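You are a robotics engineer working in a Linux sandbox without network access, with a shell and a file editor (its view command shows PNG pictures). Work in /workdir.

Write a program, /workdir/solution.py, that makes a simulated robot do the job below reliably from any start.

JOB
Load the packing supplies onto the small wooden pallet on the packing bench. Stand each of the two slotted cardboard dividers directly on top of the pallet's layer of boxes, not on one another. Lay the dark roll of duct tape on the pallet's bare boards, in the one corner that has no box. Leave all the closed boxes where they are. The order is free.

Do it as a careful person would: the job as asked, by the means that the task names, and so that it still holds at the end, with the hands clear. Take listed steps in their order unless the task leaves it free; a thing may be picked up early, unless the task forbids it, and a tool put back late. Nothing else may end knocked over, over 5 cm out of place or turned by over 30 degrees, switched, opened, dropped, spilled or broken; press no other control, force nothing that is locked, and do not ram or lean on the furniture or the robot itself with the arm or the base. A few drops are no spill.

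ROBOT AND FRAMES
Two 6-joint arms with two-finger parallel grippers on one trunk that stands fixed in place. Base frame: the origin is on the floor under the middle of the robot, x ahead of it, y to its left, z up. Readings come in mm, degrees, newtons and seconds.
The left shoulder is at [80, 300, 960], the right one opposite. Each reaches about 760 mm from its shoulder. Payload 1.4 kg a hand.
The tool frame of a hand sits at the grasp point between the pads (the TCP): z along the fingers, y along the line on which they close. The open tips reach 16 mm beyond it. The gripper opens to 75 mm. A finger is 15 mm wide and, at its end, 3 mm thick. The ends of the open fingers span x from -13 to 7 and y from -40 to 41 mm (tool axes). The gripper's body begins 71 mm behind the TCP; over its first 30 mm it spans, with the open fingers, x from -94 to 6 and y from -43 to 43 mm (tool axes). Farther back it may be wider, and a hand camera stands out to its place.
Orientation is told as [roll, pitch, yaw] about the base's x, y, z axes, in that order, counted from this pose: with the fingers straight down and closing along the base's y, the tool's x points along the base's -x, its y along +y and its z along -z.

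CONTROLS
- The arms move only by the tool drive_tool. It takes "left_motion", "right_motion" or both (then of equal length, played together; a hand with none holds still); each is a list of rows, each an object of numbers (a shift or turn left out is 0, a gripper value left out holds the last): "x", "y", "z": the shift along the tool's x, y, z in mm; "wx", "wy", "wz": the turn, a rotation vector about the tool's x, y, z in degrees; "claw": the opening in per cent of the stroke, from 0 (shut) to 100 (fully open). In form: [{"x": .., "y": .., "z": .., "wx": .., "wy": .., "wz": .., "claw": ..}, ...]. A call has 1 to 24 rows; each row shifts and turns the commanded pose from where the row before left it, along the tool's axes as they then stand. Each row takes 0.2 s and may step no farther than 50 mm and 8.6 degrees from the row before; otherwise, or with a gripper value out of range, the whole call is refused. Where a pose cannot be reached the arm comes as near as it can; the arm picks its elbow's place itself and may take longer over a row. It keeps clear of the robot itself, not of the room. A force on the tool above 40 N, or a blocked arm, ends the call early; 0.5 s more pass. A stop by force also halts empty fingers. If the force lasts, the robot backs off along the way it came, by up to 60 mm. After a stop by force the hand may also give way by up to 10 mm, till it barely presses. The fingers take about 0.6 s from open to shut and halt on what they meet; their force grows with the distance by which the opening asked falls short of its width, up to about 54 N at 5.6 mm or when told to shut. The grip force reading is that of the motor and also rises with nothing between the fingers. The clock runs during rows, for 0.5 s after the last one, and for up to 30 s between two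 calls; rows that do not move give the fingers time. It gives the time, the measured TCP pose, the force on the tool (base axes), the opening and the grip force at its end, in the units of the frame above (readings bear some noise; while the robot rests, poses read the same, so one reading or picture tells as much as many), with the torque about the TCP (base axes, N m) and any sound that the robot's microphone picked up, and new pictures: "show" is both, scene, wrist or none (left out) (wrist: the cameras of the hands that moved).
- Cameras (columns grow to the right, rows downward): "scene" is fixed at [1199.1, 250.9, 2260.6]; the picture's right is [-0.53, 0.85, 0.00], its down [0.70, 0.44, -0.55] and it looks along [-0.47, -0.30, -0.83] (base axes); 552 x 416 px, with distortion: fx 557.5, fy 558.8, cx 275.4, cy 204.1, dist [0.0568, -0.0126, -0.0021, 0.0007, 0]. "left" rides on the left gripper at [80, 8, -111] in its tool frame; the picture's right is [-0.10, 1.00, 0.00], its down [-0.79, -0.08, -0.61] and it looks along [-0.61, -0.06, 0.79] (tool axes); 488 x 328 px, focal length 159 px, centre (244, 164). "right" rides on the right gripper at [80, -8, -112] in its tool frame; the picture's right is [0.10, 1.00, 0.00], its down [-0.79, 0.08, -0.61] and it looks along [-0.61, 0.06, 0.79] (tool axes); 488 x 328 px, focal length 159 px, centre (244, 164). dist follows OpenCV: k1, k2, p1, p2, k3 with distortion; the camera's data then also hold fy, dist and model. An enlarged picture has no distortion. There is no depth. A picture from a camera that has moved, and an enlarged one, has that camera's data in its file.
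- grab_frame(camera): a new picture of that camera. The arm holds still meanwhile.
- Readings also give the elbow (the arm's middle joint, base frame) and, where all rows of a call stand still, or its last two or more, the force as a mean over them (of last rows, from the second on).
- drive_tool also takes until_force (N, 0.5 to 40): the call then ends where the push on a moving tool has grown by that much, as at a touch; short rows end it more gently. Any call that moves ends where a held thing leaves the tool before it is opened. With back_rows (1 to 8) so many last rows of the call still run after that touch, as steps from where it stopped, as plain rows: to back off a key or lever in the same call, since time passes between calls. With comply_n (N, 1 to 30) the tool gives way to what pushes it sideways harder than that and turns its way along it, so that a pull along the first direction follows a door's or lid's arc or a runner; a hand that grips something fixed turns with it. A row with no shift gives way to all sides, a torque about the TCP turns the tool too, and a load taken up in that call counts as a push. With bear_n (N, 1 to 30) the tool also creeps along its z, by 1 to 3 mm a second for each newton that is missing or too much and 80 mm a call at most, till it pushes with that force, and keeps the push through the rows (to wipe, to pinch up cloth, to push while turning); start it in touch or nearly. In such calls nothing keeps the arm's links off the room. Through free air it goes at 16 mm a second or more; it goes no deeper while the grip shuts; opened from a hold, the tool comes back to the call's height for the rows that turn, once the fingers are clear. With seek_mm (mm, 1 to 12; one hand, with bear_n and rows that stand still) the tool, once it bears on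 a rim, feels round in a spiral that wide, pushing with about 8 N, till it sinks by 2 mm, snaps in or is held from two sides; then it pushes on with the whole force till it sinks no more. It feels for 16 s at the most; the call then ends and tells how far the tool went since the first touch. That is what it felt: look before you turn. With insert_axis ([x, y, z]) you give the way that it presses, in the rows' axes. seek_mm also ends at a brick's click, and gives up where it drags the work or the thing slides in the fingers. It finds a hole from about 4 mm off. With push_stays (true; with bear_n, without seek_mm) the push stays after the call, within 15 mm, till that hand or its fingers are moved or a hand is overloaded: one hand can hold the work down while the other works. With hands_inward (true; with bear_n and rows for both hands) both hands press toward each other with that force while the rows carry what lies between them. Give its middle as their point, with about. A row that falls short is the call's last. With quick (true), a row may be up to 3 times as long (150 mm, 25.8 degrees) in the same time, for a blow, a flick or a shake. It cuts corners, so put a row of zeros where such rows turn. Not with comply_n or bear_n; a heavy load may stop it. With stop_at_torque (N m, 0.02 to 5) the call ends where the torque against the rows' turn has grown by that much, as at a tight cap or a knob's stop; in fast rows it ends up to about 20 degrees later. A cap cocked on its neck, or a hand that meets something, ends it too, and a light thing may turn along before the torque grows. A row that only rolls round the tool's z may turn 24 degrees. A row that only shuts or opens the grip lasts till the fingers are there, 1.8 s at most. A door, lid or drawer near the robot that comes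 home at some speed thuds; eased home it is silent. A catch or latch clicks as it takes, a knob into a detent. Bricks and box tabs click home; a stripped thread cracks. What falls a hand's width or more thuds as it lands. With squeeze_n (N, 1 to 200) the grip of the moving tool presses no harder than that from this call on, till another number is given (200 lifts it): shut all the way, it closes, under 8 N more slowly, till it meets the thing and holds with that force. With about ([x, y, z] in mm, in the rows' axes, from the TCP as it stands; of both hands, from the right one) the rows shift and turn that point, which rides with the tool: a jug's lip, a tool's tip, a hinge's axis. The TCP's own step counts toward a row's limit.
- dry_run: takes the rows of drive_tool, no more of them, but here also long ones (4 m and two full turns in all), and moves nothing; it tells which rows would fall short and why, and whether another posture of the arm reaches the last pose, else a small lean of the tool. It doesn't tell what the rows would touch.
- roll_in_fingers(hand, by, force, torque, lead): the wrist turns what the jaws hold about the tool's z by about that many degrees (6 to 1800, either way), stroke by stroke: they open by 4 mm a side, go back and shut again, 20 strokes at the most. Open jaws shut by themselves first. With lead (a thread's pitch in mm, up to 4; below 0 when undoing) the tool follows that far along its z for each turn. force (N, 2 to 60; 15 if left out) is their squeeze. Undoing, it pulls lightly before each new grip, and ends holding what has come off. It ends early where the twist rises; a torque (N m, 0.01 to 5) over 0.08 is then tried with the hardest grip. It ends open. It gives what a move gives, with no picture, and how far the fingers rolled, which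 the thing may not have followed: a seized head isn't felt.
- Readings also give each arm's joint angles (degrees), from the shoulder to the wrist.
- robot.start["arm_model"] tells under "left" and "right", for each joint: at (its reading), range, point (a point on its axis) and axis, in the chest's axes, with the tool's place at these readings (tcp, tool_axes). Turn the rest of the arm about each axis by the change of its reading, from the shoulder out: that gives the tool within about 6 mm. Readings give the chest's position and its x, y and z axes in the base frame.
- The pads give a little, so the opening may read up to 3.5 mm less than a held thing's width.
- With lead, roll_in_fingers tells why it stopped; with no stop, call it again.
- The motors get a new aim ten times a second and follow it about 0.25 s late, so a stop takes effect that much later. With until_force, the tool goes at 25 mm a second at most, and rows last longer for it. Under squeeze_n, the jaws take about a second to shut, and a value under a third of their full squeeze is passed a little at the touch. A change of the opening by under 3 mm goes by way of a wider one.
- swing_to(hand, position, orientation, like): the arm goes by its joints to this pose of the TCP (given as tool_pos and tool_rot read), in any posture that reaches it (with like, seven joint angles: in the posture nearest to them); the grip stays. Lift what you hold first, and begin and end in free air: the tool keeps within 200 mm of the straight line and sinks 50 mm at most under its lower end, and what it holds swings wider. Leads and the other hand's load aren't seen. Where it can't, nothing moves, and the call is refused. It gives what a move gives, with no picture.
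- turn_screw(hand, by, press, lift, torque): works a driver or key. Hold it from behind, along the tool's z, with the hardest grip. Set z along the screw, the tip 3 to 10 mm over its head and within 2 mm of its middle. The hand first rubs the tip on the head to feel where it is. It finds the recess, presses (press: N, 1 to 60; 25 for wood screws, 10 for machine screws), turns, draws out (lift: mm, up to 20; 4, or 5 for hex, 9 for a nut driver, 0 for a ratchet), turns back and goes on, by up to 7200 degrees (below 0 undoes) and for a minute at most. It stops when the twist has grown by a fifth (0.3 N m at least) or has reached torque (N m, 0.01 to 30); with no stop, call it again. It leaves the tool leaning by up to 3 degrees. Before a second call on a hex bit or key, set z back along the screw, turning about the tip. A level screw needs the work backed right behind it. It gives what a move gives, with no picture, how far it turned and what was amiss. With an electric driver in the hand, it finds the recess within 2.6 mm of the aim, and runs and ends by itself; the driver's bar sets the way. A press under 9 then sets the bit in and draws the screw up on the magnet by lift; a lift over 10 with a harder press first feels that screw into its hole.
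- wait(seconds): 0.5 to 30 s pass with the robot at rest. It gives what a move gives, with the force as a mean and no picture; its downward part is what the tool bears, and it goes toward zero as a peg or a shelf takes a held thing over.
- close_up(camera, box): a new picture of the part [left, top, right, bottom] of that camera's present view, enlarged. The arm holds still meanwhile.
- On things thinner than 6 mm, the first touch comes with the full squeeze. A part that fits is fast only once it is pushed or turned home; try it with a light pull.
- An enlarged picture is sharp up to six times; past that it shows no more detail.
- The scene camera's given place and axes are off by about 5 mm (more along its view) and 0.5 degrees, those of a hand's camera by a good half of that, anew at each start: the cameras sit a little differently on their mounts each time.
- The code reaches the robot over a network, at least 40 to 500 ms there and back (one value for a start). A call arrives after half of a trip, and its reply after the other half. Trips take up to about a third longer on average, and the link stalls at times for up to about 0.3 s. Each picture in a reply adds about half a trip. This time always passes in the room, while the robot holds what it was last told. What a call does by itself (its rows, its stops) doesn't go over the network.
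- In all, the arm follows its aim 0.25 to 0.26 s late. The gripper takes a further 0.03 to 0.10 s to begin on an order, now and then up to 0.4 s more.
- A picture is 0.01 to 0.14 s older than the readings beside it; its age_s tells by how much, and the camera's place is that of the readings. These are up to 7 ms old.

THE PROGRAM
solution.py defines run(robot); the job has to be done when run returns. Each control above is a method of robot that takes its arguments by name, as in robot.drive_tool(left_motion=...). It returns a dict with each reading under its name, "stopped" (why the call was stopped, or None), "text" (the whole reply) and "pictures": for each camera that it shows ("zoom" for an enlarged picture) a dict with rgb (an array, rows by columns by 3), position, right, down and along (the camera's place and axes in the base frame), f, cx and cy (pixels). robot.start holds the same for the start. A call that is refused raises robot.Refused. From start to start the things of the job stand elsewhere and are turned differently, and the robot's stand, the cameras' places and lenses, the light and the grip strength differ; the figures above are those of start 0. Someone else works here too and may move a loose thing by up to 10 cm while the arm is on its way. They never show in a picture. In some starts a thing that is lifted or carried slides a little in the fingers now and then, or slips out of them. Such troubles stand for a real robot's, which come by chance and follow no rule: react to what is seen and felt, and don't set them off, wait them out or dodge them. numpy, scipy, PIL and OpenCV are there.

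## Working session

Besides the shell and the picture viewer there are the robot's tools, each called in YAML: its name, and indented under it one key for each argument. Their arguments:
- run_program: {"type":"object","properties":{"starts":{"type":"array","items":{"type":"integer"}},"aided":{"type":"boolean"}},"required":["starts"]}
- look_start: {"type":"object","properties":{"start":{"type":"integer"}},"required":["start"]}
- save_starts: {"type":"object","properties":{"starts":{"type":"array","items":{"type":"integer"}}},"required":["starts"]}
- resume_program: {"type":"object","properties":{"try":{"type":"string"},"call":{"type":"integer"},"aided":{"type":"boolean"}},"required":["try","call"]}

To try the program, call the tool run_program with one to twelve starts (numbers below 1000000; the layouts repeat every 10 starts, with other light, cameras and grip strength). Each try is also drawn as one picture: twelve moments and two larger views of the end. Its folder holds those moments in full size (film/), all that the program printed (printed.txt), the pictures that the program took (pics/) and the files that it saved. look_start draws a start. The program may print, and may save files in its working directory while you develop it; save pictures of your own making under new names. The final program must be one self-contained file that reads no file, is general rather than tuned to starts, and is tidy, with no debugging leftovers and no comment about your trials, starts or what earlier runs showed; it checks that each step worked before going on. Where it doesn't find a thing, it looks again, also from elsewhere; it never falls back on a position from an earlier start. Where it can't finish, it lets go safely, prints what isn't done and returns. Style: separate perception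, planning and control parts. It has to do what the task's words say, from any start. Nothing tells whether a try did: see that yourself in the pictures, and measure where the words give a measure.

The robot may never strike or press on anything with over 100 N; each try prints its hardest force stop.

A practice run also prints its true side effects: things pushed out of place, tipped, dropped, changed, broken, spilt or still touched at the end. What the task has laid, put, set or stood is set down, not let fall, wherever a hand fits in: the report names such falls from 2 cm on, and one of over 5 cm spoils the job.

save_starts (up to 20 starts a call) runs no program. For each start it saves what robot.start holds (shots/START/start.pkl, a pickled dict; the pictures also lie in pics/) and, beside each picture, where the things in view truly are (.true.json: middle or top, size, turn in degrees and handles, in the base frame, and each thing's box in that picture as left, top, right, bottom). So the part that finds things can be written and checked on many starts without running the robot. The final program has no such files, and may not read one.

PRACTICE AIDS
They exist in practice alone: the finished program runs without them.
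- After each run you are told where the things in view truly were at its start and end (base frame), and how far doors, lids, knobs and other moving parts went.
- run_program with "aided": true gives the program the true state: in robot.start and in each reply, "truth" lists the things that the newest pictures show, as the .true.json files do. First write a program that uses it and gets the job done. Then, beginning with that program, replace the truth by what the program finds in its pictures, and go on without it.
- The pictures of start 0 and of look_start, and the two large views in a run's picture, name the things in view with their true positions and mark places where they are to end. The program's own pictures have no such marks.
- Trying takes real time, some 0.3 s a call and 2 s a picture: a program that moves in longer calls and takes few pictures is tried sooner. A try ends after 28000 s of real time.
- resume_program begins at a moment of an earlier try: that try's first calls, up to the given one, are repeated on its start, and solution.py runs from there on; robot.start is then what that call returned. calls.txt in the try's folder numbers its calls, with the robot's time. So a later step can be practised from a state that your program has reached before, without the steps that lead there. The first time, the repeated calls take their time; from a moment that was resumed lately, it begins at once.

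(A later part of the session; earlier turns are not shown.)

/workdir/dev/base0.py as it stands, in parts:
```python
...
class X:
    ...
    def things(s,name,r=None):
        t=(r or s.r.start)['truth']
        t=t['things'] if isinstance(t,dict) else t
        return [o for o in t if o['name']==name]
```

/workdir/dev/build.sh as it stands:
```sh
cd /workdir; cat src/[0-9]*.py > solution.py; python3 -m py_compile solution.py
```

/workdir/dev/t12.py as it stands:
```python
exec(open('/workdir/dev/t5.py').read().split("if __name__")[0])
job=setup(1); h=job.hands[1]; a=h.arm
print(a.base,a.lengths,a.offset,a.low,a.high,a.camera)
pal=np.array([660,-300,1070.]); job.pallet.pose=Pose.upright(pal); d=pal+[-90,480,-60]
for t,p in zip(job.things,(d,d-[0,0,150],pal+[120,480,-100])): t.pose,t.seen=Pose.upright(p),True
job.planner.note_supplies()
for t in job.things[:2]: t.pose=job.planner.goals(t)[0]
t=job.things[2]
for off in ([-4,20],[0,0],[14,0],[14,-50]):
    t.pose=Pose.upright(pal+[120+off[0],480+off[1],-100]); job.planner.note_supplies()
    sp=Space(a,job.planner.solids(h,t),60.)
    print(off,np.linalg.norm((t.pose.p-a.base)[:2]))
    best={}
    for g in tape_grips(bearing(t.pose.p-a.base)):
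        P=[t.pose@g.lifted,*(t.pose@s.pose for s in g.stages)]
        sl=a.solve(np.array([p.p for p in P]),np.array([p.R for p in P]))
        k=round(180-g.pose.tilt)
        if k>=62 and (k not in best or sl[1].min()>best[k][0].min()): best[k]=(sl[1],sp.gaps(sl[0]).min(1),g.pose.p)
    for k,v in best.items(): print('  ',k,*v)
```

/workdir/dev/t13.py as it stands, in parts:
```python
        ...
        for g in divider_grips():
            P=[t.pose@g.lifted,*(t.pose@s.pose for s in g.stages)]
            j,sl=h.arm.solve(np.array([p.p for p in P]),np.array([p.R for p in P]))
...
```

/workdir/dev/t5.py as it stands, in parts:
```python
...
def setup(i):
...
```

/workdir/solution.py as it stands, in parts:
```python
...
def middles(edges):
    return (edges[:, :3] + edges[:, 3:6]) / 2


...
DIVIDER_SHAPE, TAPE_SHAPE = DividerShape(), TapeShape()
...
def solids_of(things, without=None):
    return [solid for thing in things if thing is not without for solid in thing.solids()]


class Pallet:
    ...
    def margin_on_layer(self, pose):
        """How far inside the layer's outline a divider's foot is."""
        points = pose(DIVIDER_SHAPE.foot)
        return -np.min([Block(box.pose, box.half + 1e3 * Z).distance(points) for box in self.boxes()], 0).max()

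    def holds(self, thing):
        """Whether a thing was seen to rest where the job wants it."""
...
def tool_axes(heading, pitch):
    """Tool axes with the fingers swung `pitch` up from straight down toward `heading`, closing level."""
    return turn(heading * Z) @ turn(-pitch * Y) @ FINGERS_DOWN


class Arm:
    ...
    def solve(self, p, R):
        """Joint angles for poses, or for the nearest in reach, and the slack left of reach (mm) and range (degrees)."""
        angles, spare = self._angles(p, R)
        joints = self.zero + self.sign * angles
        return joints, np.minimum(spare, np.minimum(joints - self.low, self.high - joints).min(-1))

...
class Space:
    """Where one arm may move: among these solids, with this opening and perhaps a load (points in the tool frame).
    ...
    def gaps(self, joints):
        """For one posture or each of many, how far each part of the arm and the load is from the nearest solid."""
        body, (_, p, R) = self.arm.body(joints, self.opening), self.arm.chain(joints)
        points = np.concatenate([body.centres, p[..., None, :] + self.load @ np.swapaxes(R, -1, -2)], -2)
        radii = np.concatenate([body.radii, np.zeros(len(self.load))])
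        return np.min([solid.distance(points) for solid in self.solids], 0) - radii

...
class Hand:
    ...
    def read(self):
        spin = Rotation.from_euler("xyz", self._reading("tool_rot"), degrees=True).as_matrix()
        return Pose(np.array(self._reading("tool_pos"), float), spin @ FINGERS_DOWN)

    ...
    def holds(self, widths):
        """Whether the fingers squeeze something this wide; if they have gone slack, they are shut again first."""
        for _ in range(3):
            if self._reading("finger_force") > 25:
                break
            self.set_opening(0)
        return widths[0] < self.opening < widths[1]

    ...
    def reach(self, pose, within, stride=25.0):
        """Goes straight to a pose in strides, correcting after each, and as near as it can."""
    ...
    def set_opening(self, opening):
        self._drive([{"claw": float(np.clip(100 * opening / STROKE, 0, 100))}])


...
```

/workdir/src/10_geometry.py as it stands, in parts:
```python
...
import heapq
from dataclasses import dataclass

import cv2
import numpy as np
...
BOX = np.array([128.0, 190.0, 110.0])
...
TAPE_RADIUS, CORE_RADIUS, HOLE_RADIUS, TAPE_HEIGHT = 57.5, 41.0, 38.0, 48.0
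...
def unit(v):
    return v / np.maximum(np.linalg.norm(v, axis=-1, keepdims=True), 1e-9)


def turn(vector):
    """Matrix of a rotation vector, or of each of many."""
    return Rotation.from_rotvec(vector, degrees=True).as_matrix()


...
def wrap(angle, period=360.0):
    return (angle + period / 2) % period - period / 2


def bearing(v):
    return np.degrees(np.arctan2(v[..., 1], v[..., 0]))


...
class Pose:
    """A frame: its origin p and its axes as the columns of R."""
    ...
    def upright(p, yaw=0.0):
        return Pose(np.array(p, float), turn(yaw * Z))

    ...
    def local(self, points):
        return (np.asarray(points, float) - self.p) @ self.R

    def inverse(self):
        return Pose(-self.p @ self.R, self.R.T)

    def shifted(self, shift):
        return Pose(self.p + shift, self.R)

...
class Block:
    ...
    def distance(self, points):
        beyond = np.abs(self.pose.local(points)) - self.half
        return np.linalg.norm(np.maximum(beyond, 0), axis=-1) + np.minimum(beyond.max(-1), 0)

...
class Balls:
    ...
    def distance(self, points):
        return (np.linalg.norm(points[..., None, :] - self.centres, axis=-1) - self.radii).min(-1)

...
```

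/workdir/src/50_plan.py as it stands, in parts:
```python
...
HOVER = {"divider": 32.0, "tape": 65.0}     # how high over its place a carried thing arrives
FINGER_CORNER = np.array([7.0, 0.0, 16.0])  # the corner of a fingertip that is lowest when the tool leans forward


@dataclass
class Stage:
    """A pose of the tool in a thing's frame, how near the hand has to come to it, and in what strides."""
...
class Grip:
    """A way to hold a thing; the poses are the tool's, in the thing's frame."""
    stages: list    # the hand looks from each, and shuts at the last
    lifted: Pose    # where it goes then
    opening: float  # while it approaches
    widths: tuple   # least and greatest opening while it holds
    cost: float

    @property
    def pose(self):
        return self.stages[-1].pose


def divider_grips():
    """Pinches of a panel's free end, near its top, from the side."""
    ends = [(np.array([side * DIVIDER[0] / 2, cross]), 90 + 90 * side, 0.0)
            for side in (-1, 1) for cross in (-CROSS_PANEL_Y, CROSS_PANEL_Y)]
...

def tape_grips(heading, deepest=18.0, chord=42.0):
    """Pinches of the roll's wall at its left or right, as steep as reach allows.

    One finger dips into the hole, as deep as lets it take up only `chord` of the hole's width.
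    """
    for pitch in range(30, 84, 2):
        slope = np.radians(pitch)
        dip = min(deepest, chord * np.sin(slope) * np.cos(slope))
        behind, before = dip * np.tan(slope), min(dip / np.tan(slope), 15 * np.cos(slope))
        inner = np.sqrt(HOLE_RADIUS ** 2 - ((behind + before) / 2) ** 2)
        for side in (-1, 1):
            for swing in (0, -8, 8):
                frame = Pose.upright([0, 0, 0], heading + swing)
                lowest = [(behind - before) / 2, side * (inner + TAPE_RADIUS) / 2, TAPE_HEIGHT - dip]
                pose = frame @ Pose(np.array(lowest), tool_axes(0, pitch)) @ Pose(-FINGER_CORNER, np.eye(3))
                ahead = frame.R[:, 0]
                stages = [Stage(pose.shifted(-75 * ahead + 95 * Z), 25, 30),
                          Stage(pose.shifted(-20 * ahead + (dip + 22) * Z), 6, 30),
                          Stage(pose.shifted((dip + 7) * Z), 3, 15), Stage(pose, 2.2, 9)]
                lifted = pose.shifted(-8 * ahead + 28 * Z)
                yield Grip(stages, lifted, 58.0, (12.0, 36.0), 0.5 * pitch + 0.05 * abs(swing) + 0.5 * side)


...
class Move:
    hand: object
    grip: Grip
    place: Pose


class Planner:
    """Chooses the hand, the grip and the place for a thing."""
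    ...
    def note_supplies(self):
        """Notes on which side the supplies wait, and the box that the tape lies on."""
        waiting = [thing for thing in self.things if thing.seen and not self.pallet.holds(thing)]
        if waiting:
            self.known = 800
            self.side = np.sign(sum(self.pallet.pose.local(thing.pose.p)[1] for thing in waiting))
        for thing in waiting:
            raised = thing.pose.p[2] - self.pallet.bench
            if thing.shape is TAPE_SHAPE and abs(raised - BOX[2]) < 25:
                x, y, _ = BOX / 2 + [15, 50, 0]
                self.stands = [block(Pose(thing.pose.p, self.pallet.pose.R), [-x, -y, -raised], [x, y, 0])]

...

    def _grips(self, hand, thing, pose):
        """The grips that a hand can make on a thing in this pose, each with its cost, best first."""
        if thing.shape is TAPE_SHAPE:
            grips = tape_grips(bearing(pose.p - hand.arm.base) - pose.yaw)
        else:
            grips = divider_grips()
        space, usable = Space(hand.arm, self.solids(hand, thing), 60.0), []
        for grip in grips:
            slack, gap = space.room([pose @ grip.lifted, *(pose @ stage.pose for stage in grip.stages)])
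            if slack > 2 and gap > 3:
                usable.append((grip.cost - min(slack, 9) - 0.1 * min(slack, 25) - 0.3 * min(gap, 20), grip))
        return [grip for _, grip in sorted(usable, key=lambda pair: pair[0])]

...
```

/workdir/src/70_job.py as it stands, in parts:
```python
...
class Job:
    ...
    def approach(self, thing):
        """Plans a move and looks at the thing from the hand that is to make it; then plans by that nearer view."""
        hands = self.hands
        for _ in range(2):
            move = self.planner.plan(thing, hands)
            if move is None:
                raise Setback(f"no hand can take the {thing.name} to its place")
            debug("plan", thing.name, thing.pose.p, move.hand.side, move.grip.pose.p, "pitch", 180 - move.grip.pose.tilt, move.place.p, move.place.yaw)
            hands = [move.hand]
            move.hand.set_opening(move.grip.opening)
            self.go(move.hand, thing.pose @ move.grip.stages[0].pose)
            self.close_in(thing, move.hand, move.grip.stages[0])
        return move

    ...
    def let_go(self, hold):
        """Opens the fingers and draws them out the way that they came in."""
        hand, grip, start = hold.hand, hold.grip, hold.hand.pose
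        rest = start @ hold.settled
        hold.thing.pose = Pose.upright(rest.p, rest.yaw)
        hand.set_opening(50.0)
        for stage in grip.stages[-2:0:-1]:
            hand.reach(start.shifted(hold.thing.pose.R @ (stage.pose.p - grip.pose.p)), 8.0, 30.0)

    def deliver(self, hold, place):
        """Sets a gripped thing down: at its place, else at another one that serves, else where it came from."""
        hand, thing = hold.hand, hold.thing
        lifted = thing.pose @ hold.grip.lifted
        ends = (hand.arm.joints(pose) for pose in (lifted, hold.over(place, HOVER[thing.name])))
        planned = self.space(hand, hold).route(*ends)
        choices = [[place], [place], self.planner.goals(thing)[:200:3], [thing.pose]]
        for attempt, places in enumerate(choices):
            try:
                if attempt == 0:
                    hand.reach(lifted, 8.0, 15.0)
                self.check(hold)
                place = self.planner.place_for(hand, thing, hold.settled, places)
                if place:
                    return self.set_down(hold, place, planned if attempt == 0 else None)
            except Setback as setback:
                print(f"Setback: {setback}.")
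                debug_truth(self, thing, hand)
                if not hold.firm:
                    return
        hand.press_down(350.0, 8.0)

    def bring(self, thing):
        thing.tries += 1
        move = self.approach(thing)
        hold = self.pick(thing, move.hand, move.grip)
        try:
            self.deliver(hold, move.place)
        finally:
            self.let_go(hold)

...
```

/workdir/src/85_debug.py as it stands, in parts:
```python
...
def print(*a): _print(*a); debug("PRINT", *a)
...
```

```bash
cd /workdir && python3 - <<'E'
import json
for i in (0,2,5,7):
    T=json.load(open(f'/workdir/shots/{i}/pics/000_scene.true.json'))['things']
    print(i,[(t['name'],t.get('centre') or t.get('top'),t.get('size')) for t in T if 'box' in t['name'] or 'tape' in t['name']])
E
grep -h "plan tape" runs/01[1-4]_*/debug.txt | awk '{print}' | cut -c1-150 | head -50; ls runs/014_start45
```

```text
0 [('duct tape', [730.0, 151.0, 994.0], [115.0, 115.0, 48.0]), ('cardboard box', [476.0, -498.0, 1015.0], [190.0, 128.0, 110.0]), ('cardboard box', [476.0, -300.0, 1015.0], [190.0, 128.0, 110.0]), ('cardboard box', [610.0, -498.0, 1015.0], [190.0, 128.0, 110.0]), ('cardboard box', [610.0, -300.0, 1015.0], [190.0, 128.0, 110.0])]
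2 [('duct tape', [743.0, 231.0, 994.0], [115.0, 115.0, 48.0]), ('cardboard box', [476.0, -448.0, 1015.0], [190.0, 128.0, 110.0]), ('cardboard box', [476.0, -250.0, 1015.0], [190.0, 128.0, 110.0]), ('cardboard box', [610.0, -448.0, 1015.0], [190.0, 128.0, 110.0]), ('cardboard box', [610.0, -250.0, 1015.0], [190.0, 128.0, 110.0]), ('cardboard box', [730.0, 230.0, 915.0], [190.0, 128.0, 110.0])]
5 [('duct tape', [776.0, 200.0, 994.0], [115.0, 115.0, 48.0]), ('cardboard box', [526.0, -300.0, 1015.0], [190.0, 128.0, 110.0]), ('cardboard box', [526.0, -498.0, 1015.0], [190.0, 128.0, 110.0]), ('cardboard box', [660.0, -300.0, 1015.0], [190.0, 128.0, 110.0]), ('cardboard box', [780.0, 180.0, 915.0], [190.0, 128.0, 110.0]), ('cardboard box', [660.0, -498.0, 1015.0], [190.0, 128.0, 110.0]), ('cardboard box', [660.0, -102.0, 1015.0], [190.0, 128.0, 110.0])]
7 [('duct tape', [716.0, 182.0, 994.0], [115.0, 115.0, 48.0]), ('cardboard box', [476.0, -448.0, 1015.0], [190.0, 128.0, 110.0]), ('cardboard box', [476.0, -250.0, 1015.0], [190.0, 128.0, 110.0]), ('cardboard box', [610.0, -448.0, 1015.0], [190.0, 128.0, 110.0]), ('cardboard box', [610.0, -250.0, 1015.0], [190.0, 128.0, 110.0]), ('cardboard box', [730.0, 230.0, 915.0], [190.0, 128.0, 110.0])]
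185 plan tape [720.1 265.8 969.1] left [ -6.6 -44.5  44.3] pitch 62.00 slack 24.00 [468.3 -49.6 960.2] -35.06
224 plan tape [730.6 261.4 969.8] left [ -5.8 -44.5  44.8] pitch 64.00 slack 21.23 [468.3 -49.6 960.2] -35.06
276 plan tape [428.8 179.2 859.4] right [-42.1  20.2  46.9] pitch 38.00 slack 24.18 [468.3 -49.6 960.2] -25.06
194 plan tape [732.6 254.4 960.8] left [ -6.9 -44.4  44.8] pitch 64.00 slack 22.17 [472.8 -50.9 953. ] -35.29
202 plan tape [722.7 157.1 966.1] left [-12.9 -42.9  45.3] pitch 66.00 slack 23.24 [470.4 -95.9 956.3] -29.88
271 plan tape [723.1 157.  966.3] left [-12.3 -43.1  45.3] pitch 66.00 slack 23.07 [470.4 -95.9 956.3] -29.88
175 plan tape [722.  269.1 964.1] left [ -6.4 -44.5  44.3] pitch 62.00 slack 23.87 [469.  -48.3 957.4] -34.67
224 plan tape [736.7 237.5 967.6] left [ -7.6 -44.2  45.3] pitch 66.00 slack 21.49 [468.9 -44.1 957.7] -30.23
189 plan tape [731.6 255.1 962.5] left [ -6.9 -44.4  44.8] pitch 64.00 slack 23.04 [474.6 -50.3 954. ] -35.38
179 plan tape [678.2 214.4 964.4] left [-13.9 -43.8  45.4] pitch 52.00 slack 23.27 [ 419.1 -100.1  954.5] -35.21
192 plan tape [779.3 207.2 966.7] left [ -7.  -44.3  49.6] pitch 78.00 slack 14.66 [530.7 -97.2 956.4] -29.45
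189 plan tape [718.2 280.2 966.4] left [ -6.2 -44.7  44.1] pitch 60.00 slack 20.21 [475.7 -49.  956.4] -34.55
250 plan tape [729.7 278.2 966.2] left [ -4.5 -44.7  44.8] pitch 64.00 slack 23.70 [475.7 -49.  956.4] -34.55
180 plan tape [714.7 188.7 965.4] left [-11.7 -43.4  44.3] pitch 62.00 slack 22.26 [474.9 -44.8 955.8] -25.00
199 plan tape [682.9 203.4 963.5] left [-14.1 -43.6  45.1] pitch 54.00 slack 26.06 [424.5 -99.2 953.7] -35.12
169 plan tape [715.8 206.3 966.9] left [-10.6 -43.7  44.3] pitch 62.00 slack 23.74 [466.2 -51.1 957.6] -29.95
203 plan tape [720.2 266.  969.1] left [ -6.6 -44.5  44.3] pitch 62.00 slack 22.12 [468.3 -49.4 960.2] -35.06
211 plan tape [721.3 265.5 971.6] left [ -6.5 -44.5  44.3] pitch 62.00 slack 19.65 [468.3 -49.4 960.2] -35.06
851 plan tape [717.9 279.9 966.5] left [  0.6 -45.   44.3] pitch 62.00 slack 19.76 [475.5 -49.3 956.5] -44.55
857 plan tape [727.6 278.  971.3] left [  1.8 -44.8  45.3] pitch 66.00 slack 21.70 [475.5 -49.3 956.5] -44.55
243 plan tape [732.4 150.7 962.2] left [-12.8 -42.9  45.9] pitch 68.00 slack 18.72 [ 478.9 -100.9  953.7] -25.35
254 plan tape [735.  150.1 963.3] left [-12.3 -43.   46.6] pitch 70.00 slack 21.60 [ 478.9 -100.9  953.7] -25.35
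342 plan tape [720.2 265.2 964.3] left [-1.9 44.9 44.3] pitch 62.00 slack 22.88 [468.  -51.5 954.1] -24.95
349 plan tape [721.8 265.1 964.8] left [-1.9 44.9 44.3] pitch 62.00 slack 21.07 [468.  -51.5 954.1] -24.95
209 plan tape [735.7 237.2 967.4] left [ -7.7 -44.1  45.3] pitch 66.00 slack 19.78 [471.  -45.2 959.5] -29.99
217 plan tape [741.7 234.9 970.3] left [ -7.1 -44.2  45.9] pitch 68.00 slack 18.85 [471.  -45.2 959.5] -29.99
301 plan tape [722.  257.7 963.9] left [ -7.1 -44.4  44.3] pitch 62.00 slack 22.04 [468.6 -49.9 955.5] -34.88
308 plan tape [724.3 257.3 966.8] left [ -6.7 -44.4  44.8] pitch 64.00 slack 25.18 [468.6 -49.9 955.5] -34.88
220 plan tape [674.  217.9 963.7] left [-13.7 -43.9  45.4] pitch 52.00 slack 23.64 [419.6 -97.2 955.9] -34.98
230 plan tape [672.8 219.3 960.8] left [-13.8 -43.9  45.4] pitch 52.00 slack 26.73 [419.6 -97.2 955.9] -34.98
214 plan tape [781.8 199.  964.9] left [ -7.3 -44.3  50.5] pitch 80.00 slack 13.39 [ 534.1 -103.4  956.9] -29.97
223 plan tape [772.7 200.3 964.6] left [ -7.8 -44.2  49.6] pitch 78.00 slack 17.79 [ 534.1 -103.4  956.9] -29.97
205 plan tape [721.6 275.7 964.2] left [ -5.9 -44.6  44.3] pitch 62.00 slack 22.68 [477.5 -51.6 955.2] -34.93
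213 plan tape [726.6 274.4 965.3] left [ -5.3 -44.6  44.8] pitch 64.00 slack 24.19 [477.5 -51.6 955.2] -34.93
196 plan tape [712.9 186.5 962.7] left [-11.9 -43.4  44.3] pitch 62.00 slack 22.87 [472.4 -45.3 953.4] -25.38
204 plan tape [719.6 184.4 966.4] left [-11.2 -43.5  44.8] pitch 64.00 slack 21.08 [472.4 -45.3 953.4] -25.38
203 plan tape [674.6 205.4 968.6] left [-14.  -43.6  45.1] pitch 54.00 slack 27.39 [420.1 -97.7 958.8] -34.86
212 plan tape [679.4 203.8 970.9] left [-13.9 -43.7  45.1] pitch 54.00 slack 21.22 [420.1 -97.7 958.8] -34.86
190 plan tape [716.9 203.7 962.3] left [-10.7 -43.7  44.3] pitch 62.00 slack 22.78 [467.4 -52.6 953.2] -29.95
198 plan tape [716.  203.5 960. ] left [-10.7 -43.7  44.3] pitch 62.00 slack 24.78 [467.4 -52.6 953.2] -29.95
202 plan tape [718.2 280.1 966.6] left [ -5.6 -44.6  44.3] pitch 62.00 [475.7 -49.1 956.4] -34.55
212 plan tape [728.7 277.5 971.6] left [ -4.9 -44.6  44.8] pitch 64.00 [475.7 -49.1 956.4] -34.55
196 plan tape [720.  265.  964.3] left [ -6.6 -44.5  44.3] pitch 62.00 [467.8 -51.6 954.1] -34.95
205 plan tape [721.9 264.5 966. ] left [ -6.5 -44.5  44.3] pitch 62.00 [467.8 -51.6 954.1] -34.95
177 plan tape [729.4 157.5 966. ] left [-12.4 -43.   45.9] pitch 68.00 [476.4 -96.3 955.3] -29.78
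187 plan tape [734.1 155.7 968.8] left [-11.8 -43.1  46.6] pitch 70.00 [476.4 -96.3 955.3] -29.78
219 plan tape [717.8 268.1 967.6] left [ -6.4 -44.5  44.3] pitch 62.00 [466.  -49.5 956.7] -34.80
230 plan tape [718.1 267.3 968. ] left [ -6.4 -44.5  44.3] pitch 62.00 [466.  -49.5 956.7] -34.80
223 plan tape [736.8 235.9 965.7] left [ -7.7 -44.1  45.3] pitch 66.00 [470.6 -46.3 958.1] -30.11
233 plan tape [742.3 233.7 969.1] left [ -7.2 -44.2  45.9] pitch 68.00 [470.6 -46.3 958.1] -30.11
calls.txt
debug.txt
film
film.png
fit000.jpg
fit001.jpg
fit002.jpg
fit003.jpg
fit004.jpg
fit005.jpg
fit006.jpg
fit007.jpg
fit008.jpg
fit009.jpg
fit010.jpg
fit011.jpg
fit012.jpg
fit013.jpg
fit014.jpg
fit015.jpg
fit016.jpg
fit017.jpg
fit018.jpg
fit019.jpg
fit020.jpg
fit021.jpg
fit022.jpg
fit023.jpg
fit024.jpg
fit025.jpg
fit026.jpg
fit027.jpg
fit028.jpg
fit029.jpg
fit030.jpg
fit031.jpg
fit032.jpg
fit033.jpg
fit034.jpg
fit035.jpg
fit036.jpg
fit037.jpg
fit038.jpg
fit039.jpg
fit040.jpg
fit041.jpg
fit042.jpg
fit043.jpg
fit044.jpg
fit045.jpg
fit046.jpg
fit047.jpg
fit048.jpg
fit049.jpg
fit050.jpg
fit051.jpg
fit052.jpg
fit053.jpg
moves.txt
pics
printed.txt
solution.py
```

View /workdir/shots/5/pics/000_scene.png

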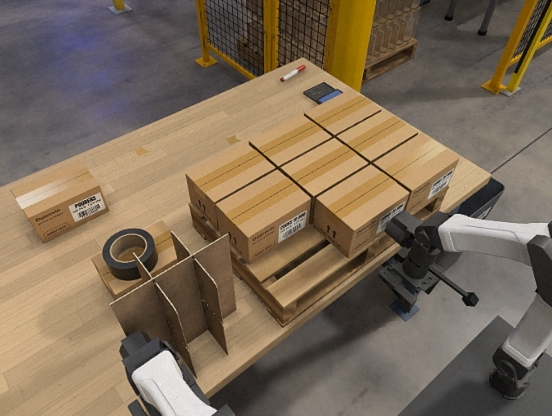

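```bash
cd /workdir && cp solution.py old/solution_014b.py && cp -r src old/src_014b && python3 - <<'E'
import re
p='src/50_plan.py'; s=open(p).read()
a=s.index('def tape_grips'); b=s.index('@dataclass\nclass Move')
s=s[:a]+'''def dip_stages(frame, corner, pitch):
    """Stages that dip the fingertips' lowest corner into a roll, at this point of a frame that faces the roll."""
    pose = frame @ Pose(np.array(corner), tool_axes(0, pitch)) @ Pose(-FINGER_CORNER, np.eye(3))
    ahead, dip = frame.R[:, 0], TAPE_HEIGHT - corner[2]
    return [Stage(pose.shifted(-75 * ahead + 95 * Z), 25, 30), Stage(pose.shifted(-20 * ahead + (dip + 22) * Z), 6, 30),
            Stage(pose.shifted((dip + 7) * Z), 3, 15), Stage(pose, 2.2, 9)]


def tape_grips(heading, deepest=18.0, chord=42.0):
    """Pinches of the roll's wall at its left or right, as steep as reach allows.

    One finger dips into the hole, as deep as lets it take up only `chord` of the hole's width.
    """
    for pitch in range(30, 84, 2):
        slope = np.radians(pitch)
        dip = min(deepest, chord * np.sin(slope) * np.cos(slope))
        behind, before = dip * np.tan(slope), min(dip / np.tan(slope), 15 * np.cos(slope))
        inner = np.sqrt(HOLE_RADIUS ** 2 - ((behind + before) / 2) ** 2)
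        for side in (-1, 1):
            for swing in (0, -8, 8):
                frame = Pose.upright([0, 0, 0], heading + swing)
                corner = [(behind - before) / 2, side * (inner + TAPE_RADIUS) / 2, TAPE_HEIGHT - dip]
                stages = dip_stages(frame, corner, pitch)
                lifted = stages[-1].pose.shifted(frame([-8, 0, 28]))
                yield Grip(stages, lifted, 58.0, (12.0, 36.0), 0.5 * pitch + 0.05 * abs(swing) + 0.5 * side)


def tape_hooks(heading, pull=32.0, play=4.0):
    """Ways to draw a far roll nearer: the shut fingers dip into its hole and pull at the near rim."""
    frame = Pose.upright([0, 0, 0], heading)
    for pitch in range(60, 80, 2):
        for dip in (9.0, 7.0, 5.0):
            corner = [dip * np.tan(np.radians(pitch)) + play - HOLE_RADIUS, 0, TAPE_HEIGHT - dip]
            stages = dip_stages(frame, corner, pitch)
            yield Grip(stages, stages[-1].pose.shifted(frame([-pull - play, 0, 0])), 0.0, (-5.0, 5.0), 0.5 * pitch - dip)


'''+s[b:]
s=s.replace('''    place: Pose


class Planner''','''    place: Pose = None  # none if the thing is only drawn nearer


class Planner''')
s=s.replace('''    lifted: Pose    # where it goes then''','''    then: Pose      # where it goes next''').replace('grip.lifted','grip.then')
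s=s.replace('''    @property
    def pose(self):
        return self.stages[-1].pose
''','''    @property
    def pose(self):
        return self.stages[-1].pose

    @property
    def pitch(self):
        return 180 - self.pose.tilt
''')
s=s.replace("if thing.shape is TAPE_SHAPE and abs(raised - BOX[2]) < 25:","if thing.shape is TAPE_SHAPE and abs(raised - BOX[2]) < 25 and not self.stands:")
a=s.index('    def _grips(self')
s=s[:a]+'''    def _grips(self, hand, thing, pose, for_tape=tape_grips):
        """The grips that a hand can make on a thing in this pose, best first."""
        heading = bearing(pose.p - hand.arm.base) - pose.yaw
        space, usable = Space(hand.arm, self.solids(hand, thing), 60.0), []
        for grip in for_tape(heading) if thing.shape is TAPE_SHAPE else divider_grips():
            slack, gap = space.room([pose @ grip.then, *(pose @ stage.pose for stage in grip.stages)])
            if slack > 2 and gap > 3:
                usable.append((grip.cost - min(slack, 9) - 0.1 * min(slack, 25) - 0.3 * min(gap, 20), grip))
        return [grip for _, grip in sorted(usable, key=lambda pair: pair[0])]

    def _layer_places(self, thing, least_margin=8.0):
        """Places for a divider on the boxes, best first; the first divider goes to the far end."""
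        placed = solids_of([other for other in self.things
                            if other.shape is DIVIDER_SHAPE and self.pallet.holds(other)], thing)
        places = []
        for yaw, x, y in product((0, 90, -15, 15, -30, 30, -45, 45), range(-100, 101, 20), range(-200, 201, 10)):
            pose = self.pallet.pose @ Pose.upright([x, y, 0], yaw)
            margin, points = self.pallet.margin_on_layer(pose), pose(middles(DIVIDER_SHAPE.top) - 20 * Z)
            gap = min((solid.distance(points).min() for solid in placed), default=99)
            if margin > least_margin and gap > 25:
                room = 0.0 if placed else -0.15 * self.side * y
                places.append((min(margin, 26) + 0.4 * min(gap, 70) + room - 0.2 * abs(yaw) - 0.03 * abs(x), pose))
        return [pose for _, pose in sorted(places, key=lambda pair: -pair[0])]

    def _stopovers(self, thing, taker):
        """Places to leave a thing at for the other hand: on the bench beside the pallet, or at the layer's edge."""
        solids, places = self.solids(taker, thing), []
        near = 105 if thing.shape is DIVIDER_SHAPE else 130
        for y, x in product(range(390, 640, 30), range(-near, 1, 30)):
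            pose = self.pallet.pose @ Pose.upright([x, self.side * y, self.pallet.bench - self.pallet.top])
            points = pose(thing.shape.points * [1, 1, 0.5] + 40 * Z)
            if min(solid.distance(points).min() for solid in solids) > 25 and self._grips(taker, thing, pose):
                places.append(pose)
        return places + (self._layer_places(thing, -25.0) if thing.shape is DIVIDER_SHAPE else [])

    def goals(self, thing):
        if thing.shape is DIVIDER_SHAPE:
            return self._layer_places(thing)
        off_boxes = self.pallet.pose.R @ [*np.multiply(self.pallet.shape.free, [4, 7]), 0]
        return [Pose(self.pallet.corner + off_boxes, self.pallet.pose.R)]

    def place_for(self, hand, thing, held, places, spare=0.0):
        """The first of these places, turned as suits the hand, at which it can set down what it holds so, or None."""
        space, tool = Space(hand.arm, self.solids(hand, thing), 50.0), held.inverse()
        spins = turn(np.arange(0, 360, thing.shape.symmetry or 5)[:, None] * Z)
        R = np.reshape([place.R for place in places], (-1, 1, 3, 3)) @ spins
        p = np.reshape([place.p for place in places], (-1, 1, 3)) + R @ tool.p
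        joints, slack = hand.arm.solve(np.array([p, p + HOVER[thing.name] * Z]), R @ tool.R)
        askew, slack = np.abs(wrap(bearing(R @ tool.R[:, 2]) - bearing(p - hand.arm.base))), slack.min(0)
        in_reach = np.flatnonzero((slack > 6 + spare).any(1))
        for k in in_reach[::len(in_reach) // 60 + 1]:
            gap = space.gaps(joints[:, k]).min((0, 2))
            usable = (slack[k] > 6 + spare) & (gap > 3 + spare)
            if usable.any():
                merit = np.minimum(slack[k], 20) + np.minimum(gap, 25) - 0.2 * askew[k]
                return Pose(places[k].p, R[k, np.where(usable, merit, -np.inf).argmax()])
        return None

    def _move_to(self, hand, thing, grips, places, spare=0.0):
        for grip in grips[::3]:
            place = self.place_for(hand, thing, grip.pose.inverse(), places, spare)
            if place:
                return Move(hand, grip, place)
        return None

    def _draw_nearer(self, hand, thing, grips):
        """A pull for a roll that is too far for a deep pinch, if it still lies well on its box; else None."""
        if thing.shape is not TAPE_SHAPE or any(grip.pitch < FLATTEST_PINCH for grip in grips):
            return None
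        if not any(np.linalg.norm(stand.pose(stand.half * Z) - thing.pose.p) < 15 for stand in self.stands):
            return None
        return next((Move(hand, hook) for hook in self._grips(hand, thing, thing.pose, tape_hooks)), None)

    def _moves(self, thing, hands):
        grips, goals = {hand: self._grips(hand, thing, thing.pose) for hand in hands}, self.goals(thing)
        if thing.tries <= 2:
            yield from (self._draw_nearer(hand, thing, sum(grips.values(), [])) for hand in hands)
        yield from (self._move_to(hand, thing, grips[hand][:30], goals[:8]) for hand in hands)
        yield from (self._move_to(hand, thing, grips[hand], goals, spare=8.0) for hand in hands)
        for hand, other in permutations(self.hands):
            if grips.get(hand):
                yield self._move_to(hand, thing, grips[hand], self._stopovers(thing, other))

    def plan(self, thing, hands):
        """A move of one of these hands that brings a thing to its goal or a step toward it, or None."""
        return next(filter(None, self._moves(thing, hands)), None)


'''
s=s.replace('''FINGER_CORNER = np''','''FLATTEST_PINCH = 73.0                       # a roll that asks for a flatter hand is drawn nearer first
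FINGER_CORNER = np''')
open(p,'w').write(s)

p='src/10_geometry.py'; s=open(p).read()
s=s.replace("from dataclasses import dataclass\n","from dataclasses import dataclass\nfrom itertools import permutations, product\n"); open(p,'w').write(s)

p='src/70_job.py'; s=open(p).read()
s=s.replace("hold.grip.lifted","hold.grip.then")
s=s.replace("hand.set_opening(50.0)","hand.set_opening(min(grip.opening, 50.0))")
s=s.replace("self.planner.goals(thing)[:200:3]","self.planner.goals(thing)")
s=s.replace('''            self.deliver(hold, move.place)
''','''            if move.place:
                self.deliver(hold, move.place)
            else:
                move.hand.reach(thing.pose @ move.grip.then, 4.0, 10.0)
''')
s=s.replace('''"pitch", 180 - move.grip.pose.tilt, move.place.p, move.place.yaw)''','''"pitch", move.grip.pitch, move.place and move.place.p, move.place and move.place.yaw)''')
open(p,'w').write(s)
E
sed -i 's/grip.lifted/grip.then/g; s/g.lifted/g.then/g' dev/t5.py dev/t12.py dev/t13.py
cat > dev/t11.py <<'E'
exec(open('/workdir/dev/t5.py').read().split("if __name__")[0])
job=setup(1)
for pal in ([510,-300],[560,-200],[560,-250],[560,-350],[610,-200],[610,-250],[610,-300],[610,-350],[660,-200],[660,-250],[660,-300],[660,-350],[710,-250],[710,-300]):
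    pal=np.array([*pal,1070.]); job.pallet.pose=Pose.upright(pal); d=pal+[-90,480,-60]
    for t,p in zip(job.things,(d,d-[0,0,150],pal+[120,480,-100])): t.pose,t.seen=Pose.upright(p),True
    job.planner.stands=[]; job.planner.note_supplies(); out=[]; t0=time.time()
    for t in job.things[:2]:
        o=''
        for k in range(3):
            m=job.planner.plan(t,job.hands)
            if m is None: o+=' NONE'; t.pose=job.planner.goals(t)[0]; break
            t.pose=m.place; o+=f" {m.hand.side[0]}{m.grip.pitch:.0f}>{job.pallet.pose.local(m.place.p).round().astype(int).tolist()}y{m.place.yaw:.0f}"
            if job.pallet.holds(t): break
        out.append(o)
    t=job.things[2]
    for off in ([-14,50],[0,0],[14,0],[14,-50]):
        t.pose=Pose.upright(pal+[120+off[0],480+off[1],-100]); job.planner.stands=[]; job.planner.note_supplies(); o=''
        for k in range(3):
            m=job.planner.plan(t,job.hands)
            if m is None: o+=' NONE'; break
            o+=f" {m.hand.side[0]}{m.grip.pitch:.0f}"
            if m.place: t.pose=m.place
            else: o+='hook'; t.pose=t.pose.shifted(-32*unit((t.pose.p-m.hand.arm.base)*[1,1,0]))
            if job.pallet.holds(t): break
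        out.append(o)
    print(pal[:2],'|'.join(out),round(time.time()-t0))
E
sh dev/build.sh; python3 dev/t11.py
```

```text
[ 510. -300.]  r85>[0, -140, 0]y0| r65>[60, 140, 0]y0| l42| l46| l48| r82 1
[ 560. -200.]  l75>[40, 190, 0]y-45| r85>[0, -140, 0]y0| l50| l54| l56| l56 1
[ 560. -250.]  r95>[0, -140, 0]y0| r75>[60, 140, 0]y0| l50| l54| l56| l58 1
[ 560. -350.]  r75>[0, -140, 0]y0| r75>[60, 140, 0]y0| l52| l58| l62| r82 1
[ 610. -200.]  l85>[-100, 0, 0]y-45| r90>[60, -140, 0]y0| l62| l64| l68| l68 1
[ 610. -250.]  r95>[0, -140, 0]y0| r75>[60, 130, 0]y0| l62| l66| l68| l70 1
[ 610. -300.]  r85>[0, -140, 0]y0| r75>[60, 140, 0]y0| l62| l68| l70| l74 1
[ 610. -350.]  r75>[0, -140, 0]y0| r75>[60, 140, 0]y0| l64| l70| l74| l72hook l68 1
[ 660. -200.]  l95>[-100, 0, 0]y-45| l95>[40, 150, 0]y-15| l74| l72hook l68| l76hook l72| l74hook l74 1
[ 660. -250.]  l95>[20, 170, 0]y-45 r85>[0, -180, 0]y-135| r85>[60, 90, 0]y0| l74| l74hook l70| l74hook l74| l76hook l76 2
[ 660. -300.]  r95>[0, -140, 0]y0| r80>[60, 140, 0]y0| l74| l74hook l72| l76hook l76| l78hook l78 1
[ 660. -350.]  r85>[0, -140, 0]y0| r85>[60, 140, 0]y0| l70hook l68| l74hook l74| l78hook l78| NONE 1
[ 710. -250.]  NONE| r95>[60, 140, 0]y0| NONE| NONE| NONE| NONE 2
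[ 710. -300.]  r95>[-60, -140, 0]y0| r90>[60, 90, 0]y0| NONE| NONE| NONE| NONE 1
```

```bash
cd /workdir && python3 - <<'E'
p='src/50_plan.py'; s=open(p).read()
s=s.replace('''"""Places for a divider on the boxes, best first; the first divider goes to the far end."""''','''"""Places for a divider on the boxes, best first; the first divider goes to one end, best the far one."""''')
s=s.replace("room = 0.0 if placed else -0.15 * self.side * y","room = 0.0 if placed else 0.1 * abs(y) - 0.05 * self.side * y")
s=s.replace('''        if thing.tries <= 2:
''','''        ends = np.array([pose.p for pose in (thing.pose, *goals[:1])])
        hands = sorted(hands, key=lambda hand: np.linalg.norm(ends - hand.arm.base, axis=1).max())
        if thing.tries <= 2:
''')
open(p,'w').write(s)
E
sh dev/build.sh; python3 dev/t11.py
```

```text
[ 510. -300.]  r85>[0, -140, 0]y0| r65>[60, 140, 0]y0| l42| l46| l48| l50 1
[ 560. -200.]  l75>[40, 190, 0]y-45| r85>[0, -140, 0]y0| l50| l54| l56| l56 1
[ 560. -250.]  r95>[0, -140, 0]y0| r75>[60, 140, 0]y0| l50| l54| l56| l58 1
[ 560. -350.]  r75>[0, -140, 0]y0| r75>[60, 140, 0]y0| l52| l58| l62| l64 1
[ 610. -200.]  l85>[-100, 0, 0]y-45| r90>[60, -140, 0]y0| l62| l64| l68| l68 1
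[ 610. -250.]  r95>[0, -140, 0]y0| r75>[60, 130, 0]y0| l62| l66| l68| l70 1
[ 610. -300.]  r85>[0, -140, 0]y0| r75>[60, 140, 0]y0| l62| l68| l70| l74 1
[ 610. -350.]  r75>[0, -140, 0]y0| r75>[60, 140, 0]y0| l64| l70| l74| l72hook l68 1
[ 660. -200.]  l95>[40, 180, 0]y-45| l95>[-100, -10, 0]y-45| l74| l72hook l68| l76hook l72| l74hook l74 1
[ 660. -250.]  l95>[20, 200, 0]y-45 r85>[0, -180, 0]y-135| r85>[60, 90, 0]y0| l74| l74hook l70| l74hook l74| l76hook l76 2
[ 660. -300.]  r95>[0, -140, 0]y0| r80>[60, 140, 0]y0| l74| l74hook l72| l76hook l76| l78hook l78 1
[ 660. -350.]  r85>[0, -140, 0]y0| r85>[60, 140, 0]y0| l70hook l68| l74hook l74| l78hook l78| NONE 1
[ 710. -250.]  NONE| r95>[60, 140, 0]y0| NONE| NONE| NONE| NONE 2
[ 710. -300.]  r95>[-60, -140, 0]y0| r90>[60, 90, 0]y0| NONE| NONE| NONE| NONE 1
```

run_program:
  starts: [5,15,55]
  aided: true

```text
start 5: the program ran to its end; ended at 446 s after 268 calls; force stops 0; side effects: none; picture: runs/015_start5/film.png
truly, at the start (base frame, mm): small cardboard divider middle [570.0, 180.0, 1085.0], turned -90.0 degrees; pallet stack top [660.0, -300.0, 1070.0], turned -90.0 degrees; small cardboard divider middle [570.0, 179.0, 935.0], turned -90.0 degrees; duct tape middle [776.0, 200.0, 994.0], turned -90.0 degrees; free pallet corner top [525.0, -100.0, 960.0], turned -90.0 degrees; cardboard box middle [526.0, -300.0, 1015.0], turned -90.0 degrees; cardboard box middle [526.0, -498.0, 1015.0], turned -90.0 degrees; small wooden pallet middle [660.0, -300.0, 910.0], turned -90.0 degrees; cardboard box middle [660.0, -300.0, 1015.0], turned -91.0 degrees; cardboard box middle [780.0, 180.0, 915.0], turned -90.0 degrees; cardboard box middle [660.0, -498.0, 1015.0], turned -90.0 degrees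; cardboard box middle [660.0, -102.0, 1015.0], turned -90.0 degrees
truly, at the end (base frame, mm): small cardboard divider middle [658.0, -433.0, 1145.0], turned -90.0 degrees; pallet stack top [660.0, -300.0, 1070.0], turned -90.0 degrees; small cardboard divider middle [719.0, -155.0, 1145.0], turned -88.0 degrees; duct tape middle [526.0, -100.0, 984.0], turned -124.0 degrees; free pallet corner top [525.0, -100.0, 960.0], turned -90.0 degrees; cardboard box middle [526.0, -498.0, 1015.0], turned -90.0 degrees; cardboard box middle [526.0, -300.0, 1015.0], turned -90.0 degrees
truly, parts that move: right case flap turns from 0 (shut) to 165 (open) degrees: 125 at the start, 125 to 125 on the way, 125 at the end
Done: both dividers stand on the boxes and the tape lies in the free corner.

start 15: the program ran to its end; ended at 332 s after 274 calls; force stops 0; side effects: none; picture: runs/015_start15/film.png
truly, at the start (base frame, mm): small cardboard divider middle [570.0, 180.0, 1085.0], turned -90.0 degrees; pallet stack top [660.0, -300.0, 1070.0], turned -90.0 degrees; small cardboard divider middle [570.0, 179.0, 935.0], turned -90.0 degrees; duct tape middle [776.0, 200.0, 994.0], turned -90.0 degrees; free pallet corner top [525.0, -100.0, 960.0], turned -90.0 degrees; cardboard box middle [526.0, -300.0, 1015.0], turned -90.0 degrees; cardboard box middle [526.0, -498.0, 1015.0], turned -90.0 degrees; small wooden pallet middle [660.0, -300.0, 910.0], turned -90.0 degrees; cardboard box middle [660.0, -300.0, 1015.0], turned -91.0 degrees; cardboard box middle [780.0, 180.0, 915.0], turned -90.0 degrees; cardboard box middle [660.0, -498.0, 1015.0], turned -90.0 degrees; cardboard box middle [660.0, -102.0, 1015.0], turned -90.0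 degrees
truly, at the end (base frame, mm): small cardboard divider middle [661.0, -435.0, 1145.0], turned -90.0 degrees; small cardboard divider middle [719.0, -156.0, 1145.0], turned -89.0 degrees; duct tape middle [528.0, -96.0, 984.0], turned -126.0 degrees; free pallet corner top [525.0, -100.0, 960.0], turned -90.0 degrees; cardboard box middle [526.0, -498.0, 1015.0], turned -90.0 degrees; cardboard box middle [526.0, -300.0, 1015.0], turned -90.0 degrees
truly, parts that move: right case flap turns from 0 (shut) to 165 (open) degrees: 125 at the start, 125 to 125 on the way, 125 at the end
Done: both dividers stand on the boxes and the tape lies in the free corner.

start 55: the program ran to its end; ended at 714 s after 447 calls; force stops 0; side effects: none; picture: runs/015_start55/film.png
truly, at the start (base frame, mm): small cardboard divider middle [570.0, 180.0, 1085.0], turned -90.0 degrees; pallet stack top [660.0, -300.0, 1070.0], turned -90.0 degrees; small cardboard divider middle [570.0, 179.0, 935.0], turned -90.0 degrees; duct tape middle [776.0, 200.0, 994.0], turned -90.0 degrees; free pallet corner top [525.0, -100.0, 960.0], turned -90.0 degrees; cardboard box middle [526.0, -300.0, 1015.0], turned -90.0 degrees; cardboard box middle [526.0, -498.0, 1015.0], turned -90.0 degrees; small wooden pallet middle [660.0, -300.0, 910.0], turned -90.0 degrees; cardboard box middle [660.0, -300.0, 1015.0], turned -91.0 degrees; cardboard box middle [780.0, 180.0, 915.0], turned -90.0 degrees; cardboard box middle [660.0, -498.0, 1015.0], turned -90.0 degrees; cardboard box middle [660.0, -102.0, 1015.0], turned -90.0 degrees
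truly, at the end (base frame, mm): small cardboard divider middle [646.0, -440.0, 1145.0], turned -89.0 degrees; pallet stack top [659.0, -309.0, 1070.0], turned -89.0 degrees; small cardboard divider middle [720.0, -209.0, 1145.0], turned -90.0 degrees; duct tape middle [523.0, -97.0, 984.0], turned -118.0 degrees; free pallet corner top [525.0, -100.0, 960.0], turned -90.0 degrees; cardboard box middle [526.0, -498.0, 1015.0], turned -90.0 degrees; cardboard box middle [526.0, -300.0, 1015.0], turned -90.0 degrees
truly, parts that move: right case flap turns from 0 (shut) to 165 (open) degrees: 125 at the start, 125 to 125 on the way, 125 at the end
Setback: the right hand fell short of its way.
Setback: the right hand was stopped: stopped in row 1 (right hand): the arm was blocked; the commanded pose is now the measured one.
Setback: the right hand was stopped: stopped in row 3 (right hand): the arm was blocked; the commanded pose is now the measured one.
Setback: the right hand was stopped: stopped in row 2 (right hand): the arm was blocked; the commanded pose is now the measured one.
Setback: the divider is not where it was.
Setback: the left hand was stopped: stopped in row 1 (left hand): the held thing left the tool; the commanded pose is now the measured one.
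Done: both dividers stand on the boxes and the tape lies in the free corner.
```

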